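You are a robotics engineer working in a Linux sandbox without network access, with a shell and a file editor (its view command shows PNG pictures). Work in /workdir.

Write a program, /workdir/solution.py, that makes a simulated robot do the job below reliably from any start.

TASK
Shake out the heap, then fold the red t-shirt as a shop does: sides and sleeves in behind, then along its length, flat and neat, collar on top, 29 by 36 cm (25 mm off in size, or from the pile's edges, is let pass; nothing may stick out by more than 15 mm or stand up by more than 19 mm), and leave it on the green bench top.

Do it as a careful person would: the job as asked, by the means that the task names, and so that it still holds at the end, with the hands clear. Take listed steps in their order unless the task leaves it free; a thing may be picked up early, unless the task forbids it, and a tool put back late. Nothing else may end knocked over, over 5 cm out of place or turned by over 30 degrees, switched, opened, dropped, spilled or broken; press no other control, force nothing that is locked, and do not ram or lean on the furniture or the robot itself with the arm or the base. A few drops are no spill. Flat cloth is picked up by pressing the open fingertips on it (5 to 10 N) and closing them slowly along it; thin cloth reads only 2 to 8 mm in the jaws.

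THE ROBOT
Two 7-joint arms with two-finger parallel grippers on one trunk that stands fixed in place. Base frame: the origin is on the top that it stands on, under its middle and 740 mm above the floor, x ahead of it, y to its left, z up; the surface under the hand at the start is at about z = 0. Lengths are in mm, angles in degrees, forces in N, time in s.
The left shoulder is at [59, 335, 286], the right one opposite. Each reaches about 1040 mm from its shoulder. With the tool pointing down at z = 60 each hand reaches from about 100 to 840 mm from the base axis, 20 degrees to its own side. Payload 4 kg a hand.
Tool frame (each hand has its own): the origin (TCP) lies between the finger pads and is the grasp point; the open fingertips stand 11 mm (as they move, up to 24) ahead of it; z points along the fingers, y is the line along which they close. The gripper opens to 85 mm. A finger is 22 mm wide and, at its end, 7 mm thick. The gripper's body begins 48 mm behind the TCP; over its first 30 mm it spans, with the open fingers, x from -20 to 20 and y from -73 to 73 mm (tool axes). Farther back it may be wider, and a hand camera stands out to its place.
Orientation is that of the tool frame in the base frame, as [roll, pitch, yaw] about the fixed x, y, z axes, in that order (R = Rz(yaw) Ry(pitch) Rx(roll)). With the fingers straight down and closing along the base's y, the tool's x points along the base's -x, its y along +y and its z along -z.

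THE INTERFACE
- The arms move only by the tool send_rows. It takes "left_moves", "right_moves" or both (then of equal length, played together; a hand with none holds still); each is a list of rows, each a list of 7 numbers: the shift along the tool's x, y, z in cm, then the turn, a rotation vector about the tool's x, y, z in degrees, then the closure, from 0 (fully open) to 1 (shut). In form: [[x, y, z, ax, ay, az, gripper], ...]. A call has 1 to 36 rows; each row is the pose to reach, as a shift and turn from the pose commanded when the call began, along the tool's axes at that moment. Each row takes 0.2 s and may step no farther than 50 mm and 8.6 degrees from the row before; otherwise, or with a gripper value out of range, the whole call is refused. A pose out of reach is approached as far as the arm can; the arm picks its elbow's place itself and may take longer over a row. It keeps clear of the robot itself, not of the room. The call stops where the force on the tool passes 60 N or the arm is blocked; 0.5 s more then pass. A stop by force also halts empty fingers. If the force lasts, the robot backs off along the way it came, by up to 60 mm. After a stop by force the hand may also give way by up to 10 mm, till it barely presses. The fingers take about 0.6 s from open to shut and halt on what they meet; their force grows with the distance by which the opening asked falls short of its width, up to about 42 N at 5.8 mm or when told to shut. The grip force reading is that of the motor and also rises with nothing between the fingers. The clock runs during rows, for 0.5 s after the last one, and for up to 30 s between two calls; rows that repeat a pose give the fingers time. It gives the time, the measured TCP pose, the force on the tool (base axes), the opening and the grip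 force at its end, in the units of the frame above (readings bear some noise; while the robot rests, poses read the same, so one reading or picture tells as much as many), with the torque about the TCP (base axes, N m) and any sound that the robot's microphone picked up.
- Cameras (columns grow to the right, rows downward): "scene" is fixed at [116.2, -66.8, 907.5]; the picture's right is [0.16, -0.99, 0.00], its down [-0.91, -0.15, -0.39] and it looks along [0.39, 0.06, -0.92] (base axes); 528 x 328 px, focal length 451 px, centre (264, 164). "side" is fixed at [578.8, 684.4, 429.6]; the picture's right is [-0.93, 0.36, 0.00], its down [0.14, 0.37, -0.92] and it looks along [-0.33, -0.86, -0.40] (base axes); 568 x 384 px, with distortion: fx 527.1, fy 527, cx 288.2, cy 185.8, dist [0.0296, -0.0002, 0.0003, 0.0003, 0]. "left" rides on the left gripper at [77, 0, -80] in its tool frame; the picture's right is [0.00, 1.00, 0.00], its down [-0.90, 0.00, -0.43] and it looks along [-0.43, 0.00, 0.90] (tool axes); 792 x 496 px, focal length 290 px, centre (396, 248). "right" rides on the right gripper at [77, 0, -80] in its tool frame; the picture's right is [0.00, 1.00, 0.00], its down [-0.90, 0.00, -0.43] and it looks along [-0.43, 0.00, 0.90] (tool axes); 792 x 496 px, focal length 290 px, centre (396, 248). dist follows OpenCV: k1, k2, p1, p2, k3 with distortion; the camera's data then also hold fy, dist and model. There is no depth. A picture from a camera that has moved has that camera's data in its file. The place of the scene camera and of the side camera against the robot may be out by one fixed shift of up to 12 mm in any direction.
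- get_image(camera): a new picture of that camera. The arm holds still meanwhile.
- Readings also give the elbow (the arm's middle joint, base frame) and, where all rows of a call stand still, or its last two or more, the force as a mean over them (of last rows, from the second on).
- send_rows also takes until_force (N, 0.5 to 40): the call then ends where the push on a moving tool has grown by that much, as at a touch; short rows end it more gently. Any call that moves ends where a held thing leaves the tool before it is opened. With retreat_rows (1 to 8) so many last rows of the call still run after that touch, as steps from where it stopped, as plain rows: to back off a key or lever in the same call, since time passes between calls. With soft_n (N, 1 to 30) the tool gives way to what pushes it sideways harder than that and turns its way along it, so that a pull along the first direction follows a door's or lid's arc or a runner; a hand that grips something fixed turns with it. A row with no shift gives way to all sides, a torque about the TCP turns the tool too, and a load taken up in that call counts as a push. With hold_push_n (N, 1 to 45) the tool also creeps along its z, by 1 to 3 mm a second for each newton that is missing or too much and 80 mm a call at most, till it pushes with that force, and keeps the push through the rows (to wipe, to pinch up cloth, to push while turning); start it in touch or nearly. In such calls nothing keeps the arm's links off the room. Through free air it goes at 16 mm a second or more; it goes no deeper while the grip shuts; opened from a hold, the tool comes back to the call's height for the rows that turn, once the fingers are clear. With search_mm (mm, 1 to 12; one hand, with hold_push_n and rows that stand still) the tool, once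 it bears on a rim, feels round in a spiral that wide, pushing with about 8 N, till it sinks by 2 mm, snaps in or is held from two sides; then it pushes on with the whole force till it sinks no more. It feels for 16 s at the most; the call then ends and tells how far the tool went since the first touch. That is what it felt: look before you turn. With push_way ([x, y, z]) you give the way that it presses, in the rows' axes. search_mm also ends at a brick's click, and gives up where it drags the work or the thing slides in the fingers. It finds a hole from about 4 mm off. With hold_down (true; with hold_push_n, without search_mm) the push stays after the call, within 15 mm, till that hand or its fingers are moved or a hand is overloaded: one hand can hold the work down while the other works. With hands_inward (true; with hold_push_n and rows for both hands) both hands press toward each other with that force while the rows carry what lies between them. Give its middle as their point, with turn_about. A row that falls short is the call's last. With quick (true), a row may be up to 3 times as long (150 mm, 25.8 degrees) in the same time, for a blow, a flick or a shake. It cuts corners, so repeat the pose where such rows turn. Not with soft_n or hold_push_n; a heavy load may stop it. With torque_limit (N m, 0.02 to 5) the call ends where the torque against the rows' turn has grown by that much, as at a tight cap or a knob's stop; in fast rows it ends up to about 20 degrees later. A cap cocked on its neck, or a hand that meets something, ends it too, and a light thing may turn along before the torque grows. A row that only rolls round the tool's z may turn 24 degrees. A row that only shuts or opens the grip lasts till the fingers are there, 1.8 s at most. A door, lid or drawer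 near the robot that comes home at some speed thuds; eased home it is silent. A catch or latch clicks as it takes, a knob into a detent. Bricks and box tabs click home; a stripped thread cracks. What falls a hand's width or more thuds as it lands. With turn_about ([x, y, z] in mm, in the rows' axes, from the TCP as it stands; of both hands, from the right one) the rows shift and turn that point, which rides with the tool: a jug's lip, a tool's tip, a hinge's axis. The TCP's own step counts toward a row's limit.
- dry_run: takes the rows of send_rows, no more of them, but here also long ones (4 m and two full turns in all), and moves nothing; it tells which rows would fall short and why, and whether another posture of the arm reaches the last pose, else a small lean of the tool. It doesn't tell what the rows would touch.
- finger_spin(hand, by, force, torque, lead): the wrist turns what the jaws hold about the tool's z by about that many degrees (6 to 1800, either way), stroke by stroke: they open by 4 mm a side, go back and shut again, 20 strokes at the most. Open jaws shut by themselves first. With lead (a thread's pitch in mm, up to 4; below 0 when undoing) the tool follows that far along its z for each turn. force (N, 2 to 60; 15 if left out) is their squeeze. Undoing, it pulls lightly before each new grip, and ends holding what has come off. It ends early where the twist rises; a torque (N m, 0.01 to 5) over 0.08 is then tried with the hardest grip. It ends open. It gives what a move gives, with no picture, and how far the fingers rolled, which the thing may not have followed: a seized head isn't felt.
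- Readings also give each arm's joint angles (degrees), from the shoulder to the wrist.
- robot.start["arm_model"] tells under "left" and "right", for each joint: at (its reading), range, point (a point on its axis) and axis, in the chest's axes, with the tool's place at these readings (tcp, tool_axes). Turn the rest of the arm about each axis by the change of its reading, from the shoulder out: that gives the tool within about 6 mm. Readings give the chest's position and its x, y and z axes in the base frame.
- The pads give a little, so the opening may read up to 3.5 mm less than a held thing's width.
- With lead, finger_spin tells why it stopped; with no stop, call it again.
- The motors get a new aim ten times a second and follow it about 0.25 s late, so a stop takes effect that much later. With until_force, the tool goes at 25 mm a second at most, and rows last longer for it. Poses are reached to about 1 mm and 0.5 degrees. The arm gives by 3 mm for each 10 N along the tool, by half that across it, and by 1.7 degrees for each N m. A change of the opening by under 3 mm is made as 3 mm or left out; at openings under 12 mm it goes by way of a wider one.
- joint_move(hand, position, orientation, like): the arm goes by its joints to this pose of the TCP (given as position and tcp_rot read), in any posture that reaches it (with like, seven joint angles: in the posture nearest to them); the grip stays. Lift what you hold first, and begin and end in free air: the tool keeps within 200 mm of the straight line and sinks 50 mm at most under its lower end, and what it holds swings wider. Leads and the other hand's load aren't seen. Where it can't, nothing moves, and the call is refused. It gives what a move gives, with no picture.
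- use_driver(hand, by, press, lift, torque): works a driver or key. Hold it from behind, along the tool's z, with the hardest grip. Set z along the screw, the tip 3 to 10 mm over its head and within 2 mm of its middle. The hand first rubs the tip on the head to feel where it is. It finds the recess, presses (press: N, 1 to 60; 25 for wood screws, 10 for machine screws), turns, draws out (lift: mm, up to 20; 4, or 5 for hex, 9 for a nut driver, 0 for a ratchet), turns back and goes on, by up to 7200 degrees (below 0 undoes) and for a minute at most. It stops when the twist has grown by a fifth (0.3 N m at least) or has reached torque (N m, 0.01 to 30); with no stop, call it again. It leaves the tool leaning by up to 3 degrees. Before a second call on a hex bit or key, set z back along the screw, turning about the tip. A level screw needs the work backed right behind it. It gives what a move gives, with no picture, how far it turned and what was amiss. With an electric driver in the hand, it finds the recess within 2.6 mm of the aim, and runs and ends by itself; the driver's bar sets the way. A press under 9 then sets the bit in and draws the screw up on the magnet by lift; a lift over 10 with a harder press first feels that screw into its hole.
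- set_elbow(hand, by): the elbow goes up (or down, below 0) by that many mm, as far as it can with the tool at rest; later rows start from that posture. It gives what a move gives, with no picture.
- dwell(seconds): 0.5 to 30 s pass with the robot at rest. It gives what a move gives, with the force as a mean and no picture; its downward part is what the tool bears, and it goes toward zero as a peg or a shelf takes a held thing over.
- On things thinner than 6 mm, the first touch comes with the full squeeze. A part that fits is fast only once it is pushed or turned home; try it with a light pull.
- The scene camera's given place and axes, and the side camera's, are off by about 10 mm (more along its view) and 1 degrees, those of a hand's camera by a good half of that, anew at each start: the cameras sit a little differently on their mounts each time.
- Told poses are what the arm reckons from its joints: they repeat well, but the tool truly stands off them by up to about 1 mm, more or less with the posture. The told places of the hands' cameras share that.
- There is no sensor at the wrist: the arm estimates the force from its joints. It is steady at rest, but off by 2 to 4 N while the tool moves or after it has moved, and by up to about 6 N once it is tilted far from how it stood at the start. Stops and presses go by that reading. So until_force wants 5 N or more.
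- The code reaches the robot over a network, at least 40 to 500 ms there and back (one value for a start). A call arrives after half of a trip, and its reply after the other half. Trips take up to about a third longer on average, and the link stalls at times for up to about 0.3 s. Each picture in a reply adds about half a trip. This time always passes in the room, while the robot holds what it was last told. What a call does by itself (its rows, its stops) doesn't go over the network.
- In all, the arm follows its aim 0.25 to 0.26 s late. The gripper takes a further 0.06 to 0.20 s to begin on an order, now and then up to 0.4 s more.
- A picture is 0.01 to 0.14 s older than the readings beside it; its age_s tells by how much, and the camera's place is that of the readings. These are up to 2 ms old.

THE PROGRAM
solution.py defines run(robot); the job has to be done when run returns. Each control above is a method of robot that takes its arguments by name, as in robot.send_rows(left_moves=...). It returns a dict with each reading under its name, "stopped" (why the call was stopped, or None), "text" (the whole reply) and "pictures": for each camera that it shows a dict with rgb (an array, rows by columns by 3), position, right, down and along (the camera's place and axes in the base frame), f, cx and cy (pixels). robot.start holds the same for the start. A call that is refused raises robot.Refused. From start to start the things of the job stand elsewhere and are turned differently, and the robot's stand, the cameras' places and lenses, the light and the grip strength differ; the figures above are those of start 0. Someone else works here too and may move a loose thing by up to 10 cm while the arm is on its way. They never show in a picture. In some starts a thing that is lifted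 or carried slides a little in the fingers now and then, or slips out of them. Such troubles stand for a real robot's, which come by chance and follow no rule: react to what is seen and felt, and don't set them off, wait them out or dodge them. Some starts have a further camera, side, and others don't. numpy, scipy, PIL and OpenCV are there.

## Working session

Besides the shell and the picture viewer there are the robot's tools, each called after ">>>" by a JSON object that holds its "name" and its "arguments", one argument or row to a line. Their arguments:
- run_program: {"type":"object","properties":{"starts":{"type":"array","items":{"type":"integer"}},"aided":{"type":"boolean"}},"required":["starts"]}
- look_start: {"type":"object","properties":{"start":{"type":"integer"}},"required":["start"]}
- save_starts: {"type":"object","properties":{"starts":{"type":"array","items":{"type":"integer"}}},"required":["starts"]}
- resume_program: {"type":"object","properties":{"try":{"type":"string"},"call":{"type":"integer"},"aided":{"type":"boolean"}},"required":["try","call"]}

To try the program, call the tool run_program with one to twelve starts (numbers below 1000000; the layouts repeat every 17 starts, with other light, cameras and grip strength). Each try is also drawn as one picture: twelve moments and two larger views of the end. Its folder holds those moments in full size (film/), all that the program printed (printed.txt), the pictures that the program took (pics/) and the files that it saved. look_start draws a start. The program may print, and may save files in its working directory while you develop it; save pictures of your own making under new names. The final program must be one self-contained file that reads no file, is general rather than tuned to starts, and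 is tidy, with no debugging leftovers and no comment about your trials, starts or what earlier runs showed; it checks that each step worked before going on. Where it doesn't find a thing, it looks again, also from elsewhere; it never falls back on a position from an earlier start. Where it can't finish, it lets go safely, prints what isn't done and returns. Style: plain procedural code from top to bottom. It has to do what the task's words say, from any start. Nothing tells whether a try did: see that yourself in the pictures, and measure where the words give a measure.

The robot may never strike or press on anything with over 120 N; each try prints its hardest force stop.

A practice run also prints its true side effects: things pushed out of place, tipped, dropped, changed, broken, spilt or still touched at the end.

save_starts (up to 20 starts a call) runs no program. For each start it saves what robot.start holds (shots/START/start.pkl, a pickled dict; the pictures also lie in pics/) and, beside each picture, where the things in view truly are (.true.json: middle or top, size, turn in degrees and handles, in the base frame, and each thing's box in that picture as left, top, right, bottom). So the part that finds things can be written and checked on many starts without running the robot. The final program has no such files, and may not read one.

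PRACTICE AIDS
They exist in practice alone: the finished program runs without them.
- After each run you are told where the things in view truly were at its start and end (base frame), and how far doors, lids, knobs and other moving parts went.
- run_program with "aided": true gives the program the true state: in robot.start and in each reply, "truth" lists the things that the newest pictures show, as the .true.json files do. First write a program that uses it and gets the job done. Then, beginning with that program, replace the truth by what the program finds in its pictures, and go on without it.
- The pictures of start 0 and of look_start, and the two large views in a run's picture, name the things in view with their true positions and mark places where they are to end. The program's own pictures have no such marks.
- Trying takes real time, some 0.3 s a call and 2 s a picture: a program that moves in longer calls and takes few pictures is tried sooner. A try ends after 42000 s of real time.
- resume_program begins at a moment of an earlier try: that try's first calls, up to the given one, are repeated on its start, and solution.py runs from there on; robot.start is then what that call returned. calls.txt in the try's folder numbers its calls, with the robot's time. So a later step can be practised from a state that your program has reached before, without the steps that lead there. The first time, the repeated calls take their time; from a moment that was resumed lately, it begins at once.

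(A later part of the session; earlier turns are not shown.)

```bash
cd /workdir; cat src/e_steps.py src/z_dev.py
```

```text
# ---------------------------------------------------------------- shaking out

def corner_again(spot, pictures):
    """With a picture from just above it, find the corner at a spot once more."""
    mask = shirt_mask(pictures, footprint=True)
    if mask is not None:
        spots, _, sharpness = corners_of(mask)
        apart = np.linalg.norm(spots - spot, axis=1)
        k = (apart - 250 * sharpness).argmin()
        show("corner", pictures[-1:], [outline_of(mask)], [spot, spots[k]])  #DEV
        if apart[k] < 130:
            return spots[k]
    raise Trouble("the shirt is not where it was seen")


def take_heap(pictures, wanted):
    """Pinch a corner that stands out of the heap, or one of those wanted for each hand; gives the hand."""
    mask = shirt_mask(pictures, footprint=True)
    if mask is None:
        raise Trouble("the shirt is not in view")
    spots, inward, sharpness = corners_of(mask)
    merit = sharpness - np.maximum(70 - W["room"][cell_of(spots)], 0) / 100
    options = {hand: [(np.linalg.norm(spots - wanted[hand], axis=1) - 150 * merit).argmin()] if wanted
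               else peaks_of(merit, 4) for hand in HANDS}
    costs = {hand: 0.1 * np.abs(np.linalg.norm(spots[picks] - W["shoulder"][hand], axis=1) - 450) - 100 * merit[picks]
             for hand, picks in options.items()}
    hand = min(HANDS, key=lambda hand: costs[hand].min())
    travel({hand: pose(at(place_of(hand), 330), lean=(0, 0), play=60), OTHER[hand]: park(OTHER[hand])})
    choices = [{hand: (spots[k], inward[k])} for k in options[hand]]
    spots, _ = reach(plan_reach(choices, costs[hand], height=190, crosswise=10))
    pinch({hand: corner_again(spots[hand], pictures + check_unmoved(spots, mask))}, 1.0 if wanted else 3.0)
    return hand


def take_tail(holder, height):
    """Shake the shirt from one hand, draw it out along the lane, and pinch its far end with the other hand."""
    lane, hand, side = W["lanes"][holder], OTHER[holder], SIDE[holder]
    W["middle"] = lane["origin"]  #DEV
    top, end = spot_in(lane, 0, -side * 200, 850), spot_in(lane, 0, side * 420, height)
    carry({holder: pose(at(place_of(holder), max(place_of(holder)[2], 300)), play=40), hand: park(hand)},
          {holder: pose(top, azimuth(holder, top), lean=(0, 0), play=60)})
    shake(holder)
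    raise_elbows(50)
    halfway = at((top + end) / 2, height + 90)
    carry({holder: pose(halfway, azimuth(holder, halfway), play=40)},
          {holder: pose(end, azimuth(holder, end), play=60), hand: perch(lane, hand, 0, -side * 170, 380, -1)})
    pictures, end = [shoot(hand)], place_of(holder)[:2]
    mask = shirt_mask(pictures)
    if mask is None:
        raise Trouble("the shirt's end is not in view")
    spots, inward, sharpness = corners_of(mask)
    k = ((end - spots) @ lane["axes"][1] * side + 250 * sharpness).argmax()
    show("tail", pictures, [outline_of(mask)], [spots[k]])  #DEV
    line = heading(end - spots[k])
    reach(plan_reach([{hand: (spots[k], line + np.clip(wrap(inward[k] - line), -50, 50))}], [0], crosswise=10))
    pinch({hand: corner_again(spots[k], pictures + [shoot(hand)])}, 1.0)
    return np.linalg.norm(place_of(hand) - place_of(holder))


def shake_out(pictures, wanted=None):
    """Work from end to end of the shirt till it hangs by two far corners, and lay it down; gives where."""
    holder = take_heap(pictures, wanted)
    for turn, enough in enumerate((620, 540, 500, 0)):
        span = take_tail(holder, 400 if turn else 180)
        log("chord", round(span), W["reply"][holder + "_gripper_width"])  #DEV
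        if span > enough and (turn or W["reply"][holder + "_gripper_width"] < 5.5):
            frame = W["diagonals"][0]
            carry(*plan_diagonal(frame, span, DIAGONALS[0])["ways"][:2])
            span = stretch(frame, span - 10)
            if span > 560 or not enough:
                frame = W["diagonals"][int(span < DIAGONALS[1] + 20)]
                lay_down(frame, span)
                return frame
        travel(both(W["lanes"][holder], 0, 250, min(span - 60, 400), lean=(0, 0), play=60))
        move({holder: pose(place_of(holder) + [0, 0, 4], opening=70), "rows": 3})
        holder = OTHER[holder]


# ---------------------------------------------------------------- folding

def open_side(shirt, mask):
    """The side by which the shirt is best lifted: the grips at its top and hem, where the collar will then lie, and
    whether the grips are on the line of the fold."""
    spots, _, sharpness = corners_of(mask)
    inner = cv2.erode(mask, disc(8))

    def corner_near(point):
        return spots[np.argmin(np.linalg.norm(spots - placed(shirt["fit"], point), axis=1) - 150 * sharpness)]

    options = []
    for side in (1, -1):
        (top, top_seen), (hem, hem_seen) = [locate(shirt, p * [side, 1]) for p in (SHOULDER_GRIP, HEM_GRIP)]
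        top_seen, hem_seen = top_seen * inner[cell_of(top)], hem_seen * inner[cell_of(hem)]
        cuff = corner_near(CUFF_CORNER * [side, 1])
        top = top if top_seen > 0.5 else cuff
        hem = hem if hem_seen > 0.5 else corner_near(HEM_CORNER * [side, 1])
        turn = wrap(W["frames"][-side]["angle"] + 90 - heading((hem - top) * side))
        log("side", side, round(top_seen, 2), round(hem_seen, 2), "turn", round(turn))  #DEV
        if np.linalg.norm(top - hem) > 300 and abs(turn) < 125:
            options.append(dict(top=top, hem=hem, cuff=cuff, collar=-side, merit=top_seen + hem_seen - abs(turn) / 150,
                                exact=min(top_seen, hem_seen) > 0.5 and shirt["share"] > 0.75))
    if not options:
        raise OutOfReach("no side of the shirt lies open")
    return max(options, key=lambda option: option["merit"])


def hang_by_side(side, mask):
    """Lift the shirt by one side, shake it and lay it on its other face, with that side folded in; gives where."""
    frame, span = W["frames"][side["collar"]], np.linalg.norm(side["top"] - side["hem"])
    show("hang", W["pictures"], [outline_of(mask), placed(W["shirt"]["fit"], OUTLINE)], [side["top"], side["hem"]])  #DEV
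    spots, ways = reach(plan_hang(frame, *(side["top"], side["hem"])[::side["collar"]]))
    check_unmoved(spots, mask)
    pinch(spots)
    carry(*ways[:2])
    lay_down(frame, span + 8 if side["exact"] else stretch(suited(frame, span), span - 10))
    return frame


def folded_edge(shirt, frame, leeway):
    """If one side lies folded in as it should: which side is still open, the two ends of the folded edge, and how
    much nearer to the middle it is than half the width."""
    fit = shirt["fit"]
    side = np.sign(direction(fit[0]) @ frame["axes"][0])
    across, down = ((shirt["near"] - fit[1:]) @ axes_of(fit[0]).T).T
    middle = (down > 90) & (down < LENGTH - 40)
    if middle.sum() < 70:
        return None
    edge = np.polyfit(down[middle], across[middle], 1)
    ends = np.array([(np.polyval(edge, d), d) for d in (SHOULDER_GRIP[1], HEM_GRIP[1])])
    off, bow = ends[:, 0] * side + WIDTH / 2, np.abs(across - np.polyval(edge, down))[middle].max()
    log("edge", I(off), "bow", round(bow), "share", round(shirt["share"], 2))  #DEV
    if shirt["share"] < 0.8 or max(np.abs(off - 4).max(), np.ptp(off), 1.5 * bow) > 22 + leeway:
        return None
    return side, placed(fit, ends), off.mean()


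def fold_side(shirt, edge, mask):
    """Fold the open side and its sleeve in, parallel to the folded one."""
    side, ends, off = edge
    way = direction(heading(ends[1] - ends[0]) + 90 * side)
    sleeve = np.linspace(*[locate(shirt, point * [side, 1])[0] for point in (SLEEVE_ROOT, CUFF_CORNER)], 40)
    spots = np.array([sleeve[np.nonzero(mask[cell_of(sleeve - 16 * way)])[0].max(initial=0)],
                      locate(shirt, HEM_CORNER * [side, 1])[0]])
    show("fold", W["pictures"], [outline_of(mask), placed(shirt["fit"], OUTLINE)], spots)  #DEV
    spots, ways = reach(plan_side(spots, ends[0] - way * (WIDTH - 4 - off / 3), way))
    check_unmoved(spots, mask)
    pinch(spots, 0, way)
    carry(*ways[:3])
    move(*ways[3:])


def measure(mask, toward):
    """The box round the folded shirt: its axes (the first one nearest to toward), the outline in them, its bounds."""
    points = spaced(outline_of(mask), 4.0)[0]
    angles = heading(toward) + np.arange(-20, 20, 0.25)
    angle = min(angles, key=lambda a: np.prod(np.diff(np.percentile(points @ axes_of(a).T, [6, 94], axis=0), axis=0)))
    points = points @ axes_of(angle).T
    return axes_of(angle), points, np.percentile(points, [6, 94], axis=0)


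def is_neat(mask, down, length, leeway):
    """Whether the folded shirt has about this length and the right width, with nothing sticking out at its sides."""
    _, points, (low, high) = measure(mask, down)
    out = max(low[1] - points[:, 1].min(), points[:, 1].max() - high[1])
    log("strip" if length > 500 else "pile", I((np.ptp(points[:, 0]), high[1] - low[1])), I(low - points.min(0)), I(points.max(0) - high), "widths", [round(np.ptp(np.r_[0, np.diff(points[np.abs(points[:, 0] - high[0] + a) < 12, 1]).cumsum()])) for a in range(int(high[0] - low[0]) - 70, 0, -70)])  #DEV
    return max(abs(np.ptp(points[:, 0]) - length) - 24, abs(high[1] - low[1] - WIDTH) - 22, out - 14) < leeway


def hem_of(pictures, axes, lanes, guess):
    """How far along each of two lanes of the strip its hem is; the guess, where the pictures don't show it."""
    along, found = np.arange(guess.min() - 70, guess.max() + 110), np.full(2, np.nan)
    for k, lane in enumerate(lanes):
        grid = (np.stack(np.meshgrid(along, lane + np.arange(-28, 41, 4) * (1 - 2 * k)), -1) @ axes).astype(np.float32)
        cloth, bare = evidence(pictures, grid, 4.0)
        ends = [along[4:-4][row].mean() for row in np.vstack((cloth[..., :-8] > 0.5) & (bare[..., 8:] > 0.5))
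                if row.any()]
        if len(ends) > 3:
            found[k] = np.median(ends) - guess[k]
    return guess + np.where(np.isnan(found), np.nansum(found), found)


def fold_length(pictures, mask, down):
    """Roll the collar end over till the shoulders lie on the hem, which may slide on as it does; pat the bend."""
    axes, points, (low, high) = measure(mask, down)
    shoulders, waist = [points[np.abs(points[:, 0] - along) < 25, 1] for along in (low[0] + 80, high[0] - 60)]
    lanes = np.array([shoulders.min() + INSET, shoulders.max() - INSET])
    tops = np.array([(points[np.abs(points[:, 1] - lane) < 8, 0].min(), lane) for lane in lanes])
    lanes += (waist.min() + waist.max()) / 2 - lanes.mean()
    hem = first = hem_of(pictures, axes, lanes, np.full(2, high[0]))
    show("fold", pictures, [outline_of(mask)], np.vstack([tops, np.c_[hem, lanes]]) @ axes)  #DEV
    spots, ways = reach(plan_length(tops @ axes, np.c_[hem, lanes] @ axes, axes[0]))

    def moved(way, lift=0):
        return dict(way, **{hand: way[hand] + np.r_[slide * axes[0], lift, np.zeros(5)]
                            for hand, slide in zip(spots, hem - first)})

    check_unmoved(spots, mask)
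    pinch(spots, 2.4, axes[0])
    carry(*ways[:2])
    for attempt in range(5):
        before, hem = hem, hem_of([shoot(hand) for hand in HANDS], axes, lanes, hem)
        log("hem slid", I(hem - before)); snap("side")  #DEV
        if attempt == 4 or attempt and np.abs(hem - before).max() < 7:
            break
        carry(moved(ways[1], 12 * attempt), moved(ways[2]))
    hem = before + np.clip(hem - before, -7, 7)
    move(*[moved(way) for way in ways[3:]])
    snap("side", "scene")  #DEV
    corners = np.c_[hem - BEND_TO_HEM, lanes + [-12, 12]] @ axes
    with contextlib.suppress(Trouble):
        move(*[{hand: pose(at(corner, height), opening=26, lean=(0, 0)) for hand, corner in zip(spots, corners)}
               for height in (75, 10, HOVER)])
    pats(spots, hem, lanes, axes)  #DEV


# ---------------------------------------------------------------- the job

def find_shirt(pictures, frame):
    """The shirt's mask and the pictures that show it, from farther to either side if need be."""
    for aside in (300, -300, None):
        mask = shirt_mask(pictures)
        if mask is not None:
            return mask, pictures
        if aside:
            pictures = look(frame, aside)
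    raise Trouble("the shirt is not in view")


def take_step(job, mask, pictures, leeway):
    """Do what the shirt's state calls for; the job notes where it was laid, how often it is folded, how sure it is
    that its front is up, and how often it was hung up or could not be handled."""
    if job["folds"] and job["stuck"] < 2 and is_neat(mask, job["down"], LENGTH, 8 + leeway):
        job["folds"] = 2
        return fold_length(pictures, mask, job["down"])
    shirt = read_shirt(mask, job["frame"]) if job["laid"] and job["stuck"] < 2 and job["hangs"] < 7 else None
    W["shirt"] = shirt  #DEV
    job["folds"], wanted = 0, None
    if shirt:
        edge, band = folded_edge(shirt, job["frame"], leeway / 2), neckline(shirt, pictures)
        if edge and band is None:
            band = neckline(shirt, look(job["frame"], (shirt["fit"][1:] - job["frame"]["origin"]) @ job["frame"]["axes"][1] / 2))
        front = job["front"] + (0.001 if band is None else band)
        log("front", round(front, 3))  #DEV
        if edge and front < 0 and job["stuck"] < 1:
            job.update(folds=1, down=direction(shirt["fit"][0] + 90))
            return fold_side(shirt, edge, mask)
        side = open_side(shirt, mask)
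        if W["frames"][side["collar"]]["cost"] < W["frames"][-side["collar"]]["cost"] + DEV_PICKY + 3 * leeway:
            job["frame"], job["hangs"] = hang_by_side(side, mask), job["hangs"] + (1 if side["exact"] else 2)
            job["front"] = 0 if band is None else -np.clip(front, -0.02, 0.02) / 2
            return None
        wanted = dict(zip(HANDS[::side["collar"]], (side["hem"], side["cuff"])))
    show("no fit", pictures, [outline_of(mask)])  #DEV
    job.update(laid=False, hangs=0, front=0)
    job.update(frame=shake_out(pictures, wanted), laid=True)


def fold_shirt(pictures):
    """Look and take a step till the shirt is folded; gives what is still amiss.

    An untidy fold is begun anew while there is time for that; later, a round is carried through as it comes.
    """
    job = dict(frame=W["diagonals"][0], laid=False, folds=0, down=np.zeros(2), front=0, hangs=0, stuck=0)
    if hasattr(type(W["robot"]), "preset") and (preset := W["robot"].preset(W)): job.update(frame=preset, laid=True); pictures = None  #DEV
    while job["stuck"] < 5:
        late, frame = W["reply"]["clock"] > PATIENCE, job["frame"]
        try:
            if W["reply"]["clock"] > DEV_CLOCK and not job["folds"]: break  #DEV
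            aside = 175 * job["down"] @ frame["axes"][1] if job["folds"] == 2 else 0
            mask, pictures = find_shirt(pictures or look(frame, aside), frame)
            W["pictures"] = pictures; snap("side", "scene") if job["laid"] else None; log("=====", {k: job[k] for k in ("folds", "hangs", "stuck")}, W["reply"]["clock"]); show(f"folds {job['folds']}", pictures, [outline_of(mask)]) if job["folds"] == 2 else None  #DEV
            if job["folds"] == 2 and np.ptp(outline_of(mask) @ job["down"]) < 450:
                pile = shirt_mask(pictures, footprint=True, height=8.0)
                if pile is not None and is_neat(pile, job["down"], PILE_LENGTH, 0):
                    return None
                if late or DEV_ONCE:
                    break
            if W["reply"]["clock"] > 1.7 * PATIENCE and not job["folds"]:
                break
            take_step(job, mask, pictures, 25 if late else 12 * DEV_ONCE)
            job["stuck"] = 0
        except (Trouble, W["robot"].Refused) as trouble:
            log("TROUBLE", trouble)  #DEV
            job["stuck"] += 1 if isinstance(trouble, OutOfReach) else 0.5
            let_go()
        pictures = None
    return ("the shirt is not folded", "the shirt is not folded along its length",
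            "the folded shirt is not as neat as asked")[job["folds"]]


def run(robot):
    W.clear()
    W.update(robot=robot, reply=robot.start, cast={}, fix={})
    load_arms(robot.start)
    try:
        pictures = survey()
        W["lanes"] = {hand: plan_lane(hand) for hand in HANDS}
        W["frames"] = {collar: plan_frame(collar) for collar in (1, -1)}
        W["diagonals"] = [plan_frame(0, span) for span in DIAGONALS]
        amiss = fold_shirt(pictures)
    except (Trouble, robot.Refused) as trouble:
        amiss = f"the shirt is not folded ({trouble})"
    print(f"Not done: {amiss}." if amiss else "The shirt is shaken out and folded.")


import sys, time  #DEV
def log(*a):  #DEV
    with open("log.txt", "a") as f: print(*a, file=f)  #DEV
def truth(r=None):  #DEV
    t = [t for t in (r or W["reply"]).get("truth", []) if "shirt" in t["name"]]  #DEV
    return t[0] if t else None  #DEV
I = lambda a: np.round(a).astype(int).tolist()  #DEV
def report(call, options, missed):  #DEV
    r = W["reply"]; f = sys._getframe(2)  #DEV
    while f.f_code.co_name in ("move", "play", "carry"): f = f.f_back  #DEV
    log(f"#{f.f_code.co_name}:{f.f_lineno} rows {len(list(call.values())[0])} clock {r['clock']} dt {r['clock'] - W.get('c0', 0):.1f} real {time.time() - W.get('t0', time.time()):.0f} miss {missed:.0f} {options or ''} {r['stopped'] or ''}")  #DEV
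    if missed > 10 or r["stopped"] or f.f_code.co_name == "pinch": log("    text", [l[:300] for l in r["text"].split("\n") if not l.startswith(("left", "right", "chest", "truth", "clock"))][:6])  #DEV
    W["c0"], W["t0"] = r["clock"], time.time()  #DEV
    for k in call:  #DEV
        h = k[:-6]; log("   ", h[0], I(W["state"][h]), "F", r[h + "_force"], "w", r[h + "_gripper_width"], "q", I(r[h + "_joint angles"]))  #DEV
    t = truth()  #DEV
    if t: log("    T", I(t["own_corners"]), I(t["neck"]), t["lies_open"], t["top_z"])  #DEV
def topview(pictures):  #DEV
    ims = np.array([sample(p, np.ascontiguousarray(p["rgb"]), GRID, 2.0) for p in pictures]); c, b = evidence(pictures)  #DEV
    near = np.array([1e6 / (((GRID - np.float32(p["position"][:2])) ** 2).sum(-1) + p["position"][2] ** 2) for p in pictures]) * ((c + b > .5) + .01 * (ims.max(-1) > 0))  #DEV
    return np.ascontiguousarray(np.take_along_axis(ims, near.argmax(0)[None, ..., None], 0)[0])  #DEV
def show(name, pictures, lines=(), dots=()):  #DEV
    im = topview(pictures); px = lambda p: np.round((np.asarray(p)[..., ::-1] - CORNER[::-1]) / CELL).astype(np.int32)  #DEV
    for l, col in zip(lines, [(255, 255, 0), (0, 255, 255), (255, 255, 255), (255, 0, 255)] * 3): cv2.polylines(im, [px(l)], True, col)  #DEV
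    for d in dots: cv2.circle(im, tuple(px(d[:2]).tolist()), 4, (255, 255, 255), 1)  #DEV
    cx, cy = cell_of(W.get("middle", [380, 0])); im = np.ascontiguousarray(im[max(cx - 210, 0):cx + 210, max(cy - 290, 0):cy + 290][::-1, ::-1, ::-1])  #DEV
    W["shown"] = W.get("shown", 0) + 1; cv2.putText(im, f"{W['reply']['clock']:.0f} {name}", (2, 28), 0, .5, (255, 255, 255)); cv2.imwrite(f"s{W['shown']:02d}.jpg", im)  #DEV
def why(ways):  #DEV
    out, body, rows = [], {}, dict(zip(HANDS, trace(ways).swapaxes(0, 1)))  #DEV
    for h in HANDS:  #DEV
        p, t = tool_poses(h, rows[h]); q, b, s = [a[0] for a in follow(h, p[None], t.as_matrix()[None])]; lo, hi = W["arm"][h]["limits"]; m = np.minimum(q - lo, hi - q); g = room_gaps(b); body[h] = b  #DEV
        if s.max() > 4: k = s.argmax(); out.append(f"{h} short {s[k]:.0f} row {k} at {I(rows[h][k])} q {I(q[k])}")  #DEV
        if m.min() < 4: k = m.min(1).argmin(); out.append(f"{h} joint {m[k].argmin() + 1} {m.min():.0f} row {k} at {I(rows[h][k])}")  #DEV
        if g.min() < 14: k = g.argmin(); out.append(f"{h} room {g[k]:.0f} row {k} at {I(rows[h][k])}")  #DEV
    a = np.linalg.norm(body["left"][:, :, None] - body["right"][:, None], axis=-1) - ARM_RADII[:, None] - ARM_RADII  #DEV
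    if a.min() < 16: k = np.unravel_index(a.argmin(), a.shape); out.append(f"arms {a.min():.0f} row/balls {I(k)} at {I(rows['left'][k[0]])} {I(rows['right'][k[0]])}")  #DEV
    return "; ".join(out)  #DEV
DEV_PICKY, DEV_ONCE, DEV_CLOCK = 35, True, 330  #DEV
def snap(*cams):  #DEV
    if hasattr(type(W["robot"]), "savefilm"): return  #DEV
    for c in cams:  #DEV
        if c in W["robot"].start["pictures"]:  #DEV
            t = truth(W["robot"].get_image(camera=c))  #DEV
            if t and c == "scene": log("    TS", t)  #DEV
def pats(spots, hem, lanes, axes):  #DEV
    snap("side", "scene")  #DEV
    for name, back, out, z in (("edge", 300, 26, 6), ("inner", 295, -40, 8), ("shoulder", 5, -22, 14)):  #DEV
        with contextlib.suppress(Trouble):  #DEV
            log("pat", name); move(*[{h: pose(at(c, height), lean=(0, 0)) for h, c in zip(spots, np.c_[hem - back, lanes + [-out, out]] @ axes)} for height in (75, z, 75)]); snap("side")  #DEV
```

```bash
cd /workdir; cat src/b_vision.py
```

```text
# ---------------------------------------------------------------- pictures

CELL = 2.0
CORNER = np.array([-400.0, -1100.0])
GRID = np.stack(np.meshgrid(CORNER[0] + CELL * np.arange(700), CORNER[1] + CELL * np.arange(1100), indexing="ij"),
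                -1).astype(np.float32)


def shoot(camera):
    return labelled(W["robot"].get_image(camera=camera)["pictures"][camera], camera)


def labelled(picture, camera):
    """A picture with its camera's name and the pixels that the hand's own fingers leave free."""
    free = np.ones(np.shape(picture["rgb"])[:2], np.uint8)
    if camera in HANDS:
        half, tips = W["state"][camera][4] / 2, tips_ahead(W["state"][camera][4]) + 4
        for side in (1, -1):
            finger = np.array([(-14, half - 5, tips), (-14, half + 11, tips), (14, half - 5, tips - 10),
                               (16, half + 27, -24), (22, half + 60, -50), (40, half - 12, -40)]) * [1, side, 1]
            seen = (finger - [77, 0, -80]) @ np.array([[0, 1, 0], [-0.902, 0, -0.431], [-0.431, 0, 0.902]]).T
            pixels = [picture["cx"], picture["cy"]] + picture["f"] * seen[:, :2] / seen[:, 2:]
            cv2.fillConvexPoly(free, cv2.convexHull(pixels.astype(np.int32)), 0)
        free[int(picture["cy"] + 0.74 * picture["f"]):] = 0
    return dict(picture, name=camera, free=free > 0)


def camera_of(picture, fix=None):
    """The camera's place and its axes (columns), set right by what the survey found."""
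    axes = np.array([picture[k] for k in ("right", "down", "along")], float).T
    if fix is None:
        fix = W["fix"].get(picture["name"], np.zeros(6))
    return picture["position"] + axes @ fix[:3], axes @ Rot.from_rotvec(fix[3:], degrees=True).as_matrix()


def to_bench(picture, pixels, fix=None):
    """Where the rays through these pixels meet the bench top, and how long they are."""
    place, axes = camera_of(picture, fix)
    rays = np.c_[(pixels + 0.5 - [picture["cx"], picture["cy"]]) / picture["f"], np.ones(len(pixels))] @ axes.T
    depth = place[2] / np.maximum(-rays[:, 2], 0.05)
    return place[:2] + rays[:, :2] * depth[:, None], depth * np.linalg.norm(rays, axis=1)


def sample(picture, image, points, height):
    """An image's values at points of a level plane; zero where the camera doesn't see them."""
    place, axes = camera_of(picture)
    seen = points @ axes[:2].astype(np.float32) + ((at((0, 0), height) - place) @ axes).astype(np.float32)
    scale = np.float32(picture["f"]) / np.maximum(seen[..., 2], 1e-3)
    return cv2.remap(image, (seen[..., 0] * scale + np.float32(picture["cx"] - 0.5)).clip(-9, 9999),
                     (seen[..., 1] * scale + np.float32(picture["cy"] - 0.5)).clip(-9, 9999), cv2.INTER_LINEAR)


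def colours(picture):
    """Masks of the red cloth, the green top and brown wood."""
    rgb = cv2.GaussianBlur(np.asarray(picture["rgb"], np.float32), (0, 0), 0.7) + 4
    red, blue = np.log(rgb[..., 0] / rgb[..., 1]), np.log(rgb[..., 2] / rgb[..., 1])
    if picture["name"] not in W["cast"]:
        greenish = (red < -0.1) & (blue < -0.05) & (rgb[..., 1] > 35) & picture["free"]
        if greenish.sum() > 2000:
            W["cast"][picture["name"]] = np.median(red[greenish]), np.median(blue[greenish])
    top_red, top_blue = W["cast"].get(picture["name"], (-0.35, -0.3))
    red, blue = red - top_red, blue - top_blue
    warm = (red > 0.65) & picture["free"]
    cloth = warm & (blue > -0.14) & (blue + 0.9 * red > 0.67)
    return cloth, (red < 0.14) & (np.abs(blue) < 0.16) & (rgb[..., 1] > 20) & picture["free"], warm & ~cloth


def cell_of(points):
    index = np.round((np.asarray(points) - CORNER) / CELL).astype(int)
    return index[..., 0].clip(0, GRID.shape[0] - 1), index[..., 1].clip(0, GRID.shape[1] - 1)


def disc(radius):
    return cv2.getStructuringElement(cv2.MORPH_ELLIPSE, (2 * int(radius / CELL) + 1,) * 2)


def evidence(pictures, points=GRID, height=2.0):
    """For each picture and each cell of the bench, how much it shows cloth and how much bare top."""
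    seen = []
    for picture in pictures:
        red, green, wood = colours(picture)
        seen.append(sample(picture, np.dstack([red, green | wood]).astype(np.float32), points, height))
    return np.moveaxis(seen, -1, 0)


def shirt_mask(pictures, footprint=False, height=2.0):
    """The shirt as seen from above; with footprint, only where no picture shows the bare top."""
    cloth, bare = evidence(pictures, GRID, height)
    if footprint:
        mask = (cloth.max(0) > 0.5) & (bare.max(0) < 0.5)
    else:
        near = np.array([1 / np.maximum(((GRID - np.float32(p["position"][:2])) ** 2).sum(-1) + p["position"][2] ** 2,
                                        1) ** 2 for p in pictures])
        mask = (((cloth - bare) * near).sum(0) > 0) & (cloth.max(0) > 0.3)
    mask = cv2.morphologyEx((mask & W["area"]).astype(np.uint8), cv2.MORPH_OPEN, disc(3))
    count, labels, stats, _ = cv2.connectedComponentsWithStats(cv2.morphologyEx(mask, cv2.MORPH_CLOSE, disc(4)))
    on_bench = np.bincount(labels[W["top"]], minlength=count)[1:]
    if count < 2 or on_bench.max() * CELL ** 2 < 1000:
        return None
    outer = cv2.findContours((labels == 1 + on_bench.argmax()).astype(np.uint8), cv2.RETR_EXTERNAL,
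                             cv2.CHAIN_APPROX_NONE)[0]
    return cv2.drawContours(np.zeros_like(mask), outer, 0, 1, -1)


def outline_of(mask):
    contour = max(cv2.findContours(mask, cv2.RETR_EXTERNAL, cv2.CHAIN_APPROX_NONE)[0], key=len)
    return CORNER + CELL * contour[:, 0, ::-1]


# ---------------------------------------------------------------- the room

def green_rim(picture):
    """Pixels on the rim of the green top, the rim's direction at each, and some pixels from its inside."""
    green = cv2.morphologyEx(colours(picture)[1].astype(np.uint8), cv2.MORPH_OPEN, np.ones((7, 7)))
    count, labels, stats, _ = cv2.connectedComponentsWithStats(green)
    green = ((stats[:, cv2.CC_STAT_AREA] > 5000)[labels] & (green > 0)).astype(np.uint8)
    rim = cv2.morphologyEx(green, cv2.MORPH_GRADIENT, np.ones((3, 3)))
    rim &= cv2.erode(picture["free"].astype(np.uint8), np.ones((13, 13)), borderValue=0)
    rows, columns = [index[::5] for index in np.nonzero(rim)]
    slope = np.gradient(cv2.GaussianBlur(green.astype(np.float32), (0, 0), 4))
    along = np.c_[slope[0][rows, columns], -slope[1][rows, columns]]
    along /= np.maximum(np.linalg.norm(along, axis=1, keepdims=True), 1e-9)
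    return np.c_[columns, rows].astype(float), along, 4.0 * np.argwhere(green[::4, ::4])[:, ::-1]


def fit_bench(pictures):
    """Fit a rectangle to the green top, and with it the small errors of the two hand cameras."""
    rims, alongs, insides = zip(*[green_rim(p) for p in pictures])
    rim, length = map(np.concatenate, zip(*[to_bench(p, r) for p, r in zip(pictures, rims)]))
    step = np.vstack([to_bench(p, r + a)[0] for p, r, a in zip(pictures, rims, alongs)]) - rim
    outward, weight = np.degrees(np.arctan2(step[:, 0], -step[:, 1])), 600 / length * (length < 1400)
    inside, far = map(np.concatenate, zip(*[to_bench(p, i[::7]) for p, i in zip(pictures, insides)]))
    inside = np.unique(np.round(inside[far < 1400] / 20), axis=0) * 20

    def edges(angle):
        """The places of the front, back, right and left edges if the top is turned so, and the votes for them."""
        found = []
        for out, facing in zip(np.kron(axes_of(angle), [[-1], [1]]), (180, 0, -90, 90)):
            bins = ((rim @ out + 2000) / 5).astype(int).clip(0, 800)
            votes = np.bincount(bins, (np.abs(wrap(outward - angle - facing)) < 10) * (weight > 0), 801)
            votes = np.convolve(votes[:800], [1, 2, 3, 3, 3, 2, 1], "same")
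            nearest, farthest = np.percentile(inside @ out, [94, 99.7])
            votes[:int((nearest + 2000) / 5)] = 0
            found.append((5 * votes.argmax() - 1997.5 if votes.max() > 250 else farthest, votes.max()))
        return np.array(found).T * [[-1, 1, -1, 1], [1, 1, 1, 1]]

    angle = max(np.arange(-45, 45, 1.0), key=lambda angle: edges(angle)[1].sum())
    if np.diff(edges(angle)[0]) @ [1, 0, -1] > 0:
        angle -= 90 * np.sign(angle)
    guess = np.r_[angle, edges(angle)[0], np.zeros(12)]
    spread = np.r_[5, [40] * 4, [4, 4, 9, 0.5, 0.5, 0.5] * 2]
    side = np.abs(wrap(outward[:, None] - angle - [180, 0, -90, 90])).argmin(1)
    weight *= (np.abs((outward - angle + 45) % 90 - 45) < 12) & (edges(angle)[1][side] > 250)

    def gaps(x):
        points = np.vstack([to_bench(p, r, x[5:].reshape(2, 6)[HANDS.index(p["name"])])[0]
                            for p, r in zip(pictures, rims)]) @ axes_of(x[0]).T
        return points[np.arange(len(side)), side // 2] - x[1 + side]

    x = guess
    for gate in (25, 12, 6):
        trust = weight * (np.abs(gaps(x)) * weight < gate) / 4
        x = least_squares(lambda x: np.r_[gaps(x) * trust, (x - guess) / spread], x,
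                          loss="soft_l1", f_scale=0.5, x_scale=spread, max_nfev=12).x
    log("bench", x.round(2).tolist(), I(edges(angle)[1]), np.bincount(side[trust > 0]), np.abs(gaps(x)[trust > 0]).mean().round(2))  #DEV
    W["fix"] = dict(zip(HANDS, x[5:].reshape(2, 6)))
    W["bench"] = dict(angle=x[0], axes=axes_of(x[0]), front=x[1], wall=x[2], right=x[3], left=x[4])
    for hand in HANDS:
        sync(hand)


def map_room(pictures):
    """Mark the bench top, and for each cell how far it is from anything on which cloth can't lie."""
    bench = W["bench"]
    back, left = np.moveaxis(GRID @ bench["axes"].T, -1, 0)
    strip = (back > bench["front"]) & (back < bench["wall"]) & (left > bench["right"])
    W["top"], W["area"] = strip & (left < bench["left"]), strip & (left < bench["left"] + 85)
    cloth, bare = evidence(pictures)
    seen = np.max([sample(p, p["free"].astype(np.float32), GRID, 2.0) for p in pictures], axis=0) > 0.5
    free = (((cloth + bare).max(0) > 0.5) | W["top"] & ~seen) & strip & (left < bench["left"] + 60)
    free = cv2.morphologyEx(free.astype(np.uint8), cv2.MORPH_CLOSE, disc(12))
    _, labels, stats, _ = cv2.connectedComponentsWithStats(1 - free)
    free[(stats[:, cv2.CC_STAT_AREA] * CELL ** 2 < 5000)[labels]] = 1
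    for foot in (*W["shoulder"].values(), (0, 0)):
        free[np.linalg.norm(GRID - np.float32(foot), axis=-1) < 50] = 0
    W["room"] = CELL * (cv2.distanceTransform(free, cv2.DIST_L2, 5) - cv2.distanceTransform(1 - free, cv2.DIST_L2, 5))


def reposture(hand, state):
    """Take a hand to this state by the arm's joints, into a posture with the elbow up."""
    (place,), turn = tool_poses(hand, state[None, :7])
    out = azimuth(hand, state)
    like = [-SIDE[hand] * out, 18, 0, 58, 0, 98, SIDE[hand] * wrap(out - state[3])]
    with contextlib.suppress(W["robot"].Refused):
        W["reply"] = W["robot"].joint_move(hand=hand, position=place.tolist(), like=np.array(like).tolist(),
                                           orientation=turn.as_euler("xyz", degrees=True)[0].tolist())
    log("joint_move", hand, I(state), I(W["reply"][hand + "_joint angles"]), W["reply"]["clock"])  #DEV
    sync(hand)


def raise_elbows(drift=25):
    """Bring an elbow that has drifted sideways back up."""
    for hand in HANDS:
        angles = W["reply"][hand + "_joint angles"]
        if drift < abs(angles[2]) < 110 and angles[1] > 11:
            W["reply"] = W["robot"].set_elbow(hand=hand, by=100)
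            log("elbow", hand, I(angles), I(W["reply"][hand + "_joint angles"]), W["reply"]["clock"])  #DEV
            sync(hand)
        angles = W["reply"][hand + "_joint angles"]
        if abs(angles[2]) > (85 if angles[1] > 0 else 45) and W["state"][hand][4] > 0:
            reposture(hand, W["state"][hand])


def survey():
    """Look round from two spots well inside the green top; gives the pictures."""
    pictures = [labelled(W["reply"]["pictures"][hand], hand) for hand in HANDS]
    green = np.vstack([to_bench(p, green_rim(p)[2])[0] for p in pictures] + list(W["shoulder"].values()))
    hull = cv2.convexHull(green[np.linalg.norm(green, axis=1) < 1300].astype(np.float32))
    spots, merits = {}, {}
    for hand in HANDS:
        reach, angle = np.array(list(itertools.product(range(310, 471, 20), range(-70, 71, 5)))).T
        spots[hand] = W["shoulder"][hand] + (reach * direction(angle)).T
        inside = [cv2.pointPolygonTest(hull, tuple(p), True) for p in spots[hand]]
        merits[hand] = (2 * np.minimum(inside, 165) + 0.2 * reach - 0.3 * np.abs(angle)
                        - 0.03 * np.linalg.norm(spots[hand] - place_of(hand)[:2], axis=1))
    apart = (spots["left"][:, None] - spots["right"]) @ unit(place_of("left") - place_of("right"))[:2]
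    merit = merits["left"][:, None] + merits["right"] + np.minimum(apart, 320)
    spots = {hand: spots[hand][k] for hand, k in zip(HANDS, np.unravel_index(merit.argmax(), merit.shape))}
    log("perch", spots)  #DEV
    ahead = np.mean([azimuth(hand, spots[hand]) for hand in HANDS])
    move({hand: pose(at(spots[hand], 250), opening=85, lean=(0, 0)) for hand in HANDS},
         {hand: pose(yaw=ahead) for hand in HANDS})
    raise_elbows()
    for turn, height in ((80, 380), (-80, 380), (0, 380)):
        move({hand: pose(at(spots[hand], height), ahead + turn) for hand in HANDS})
        pictures += [shoot(hand) for hand in HANDS]
    fit_bench(pictures)
    map_room(pictures)
    return pictures[-6:]
```

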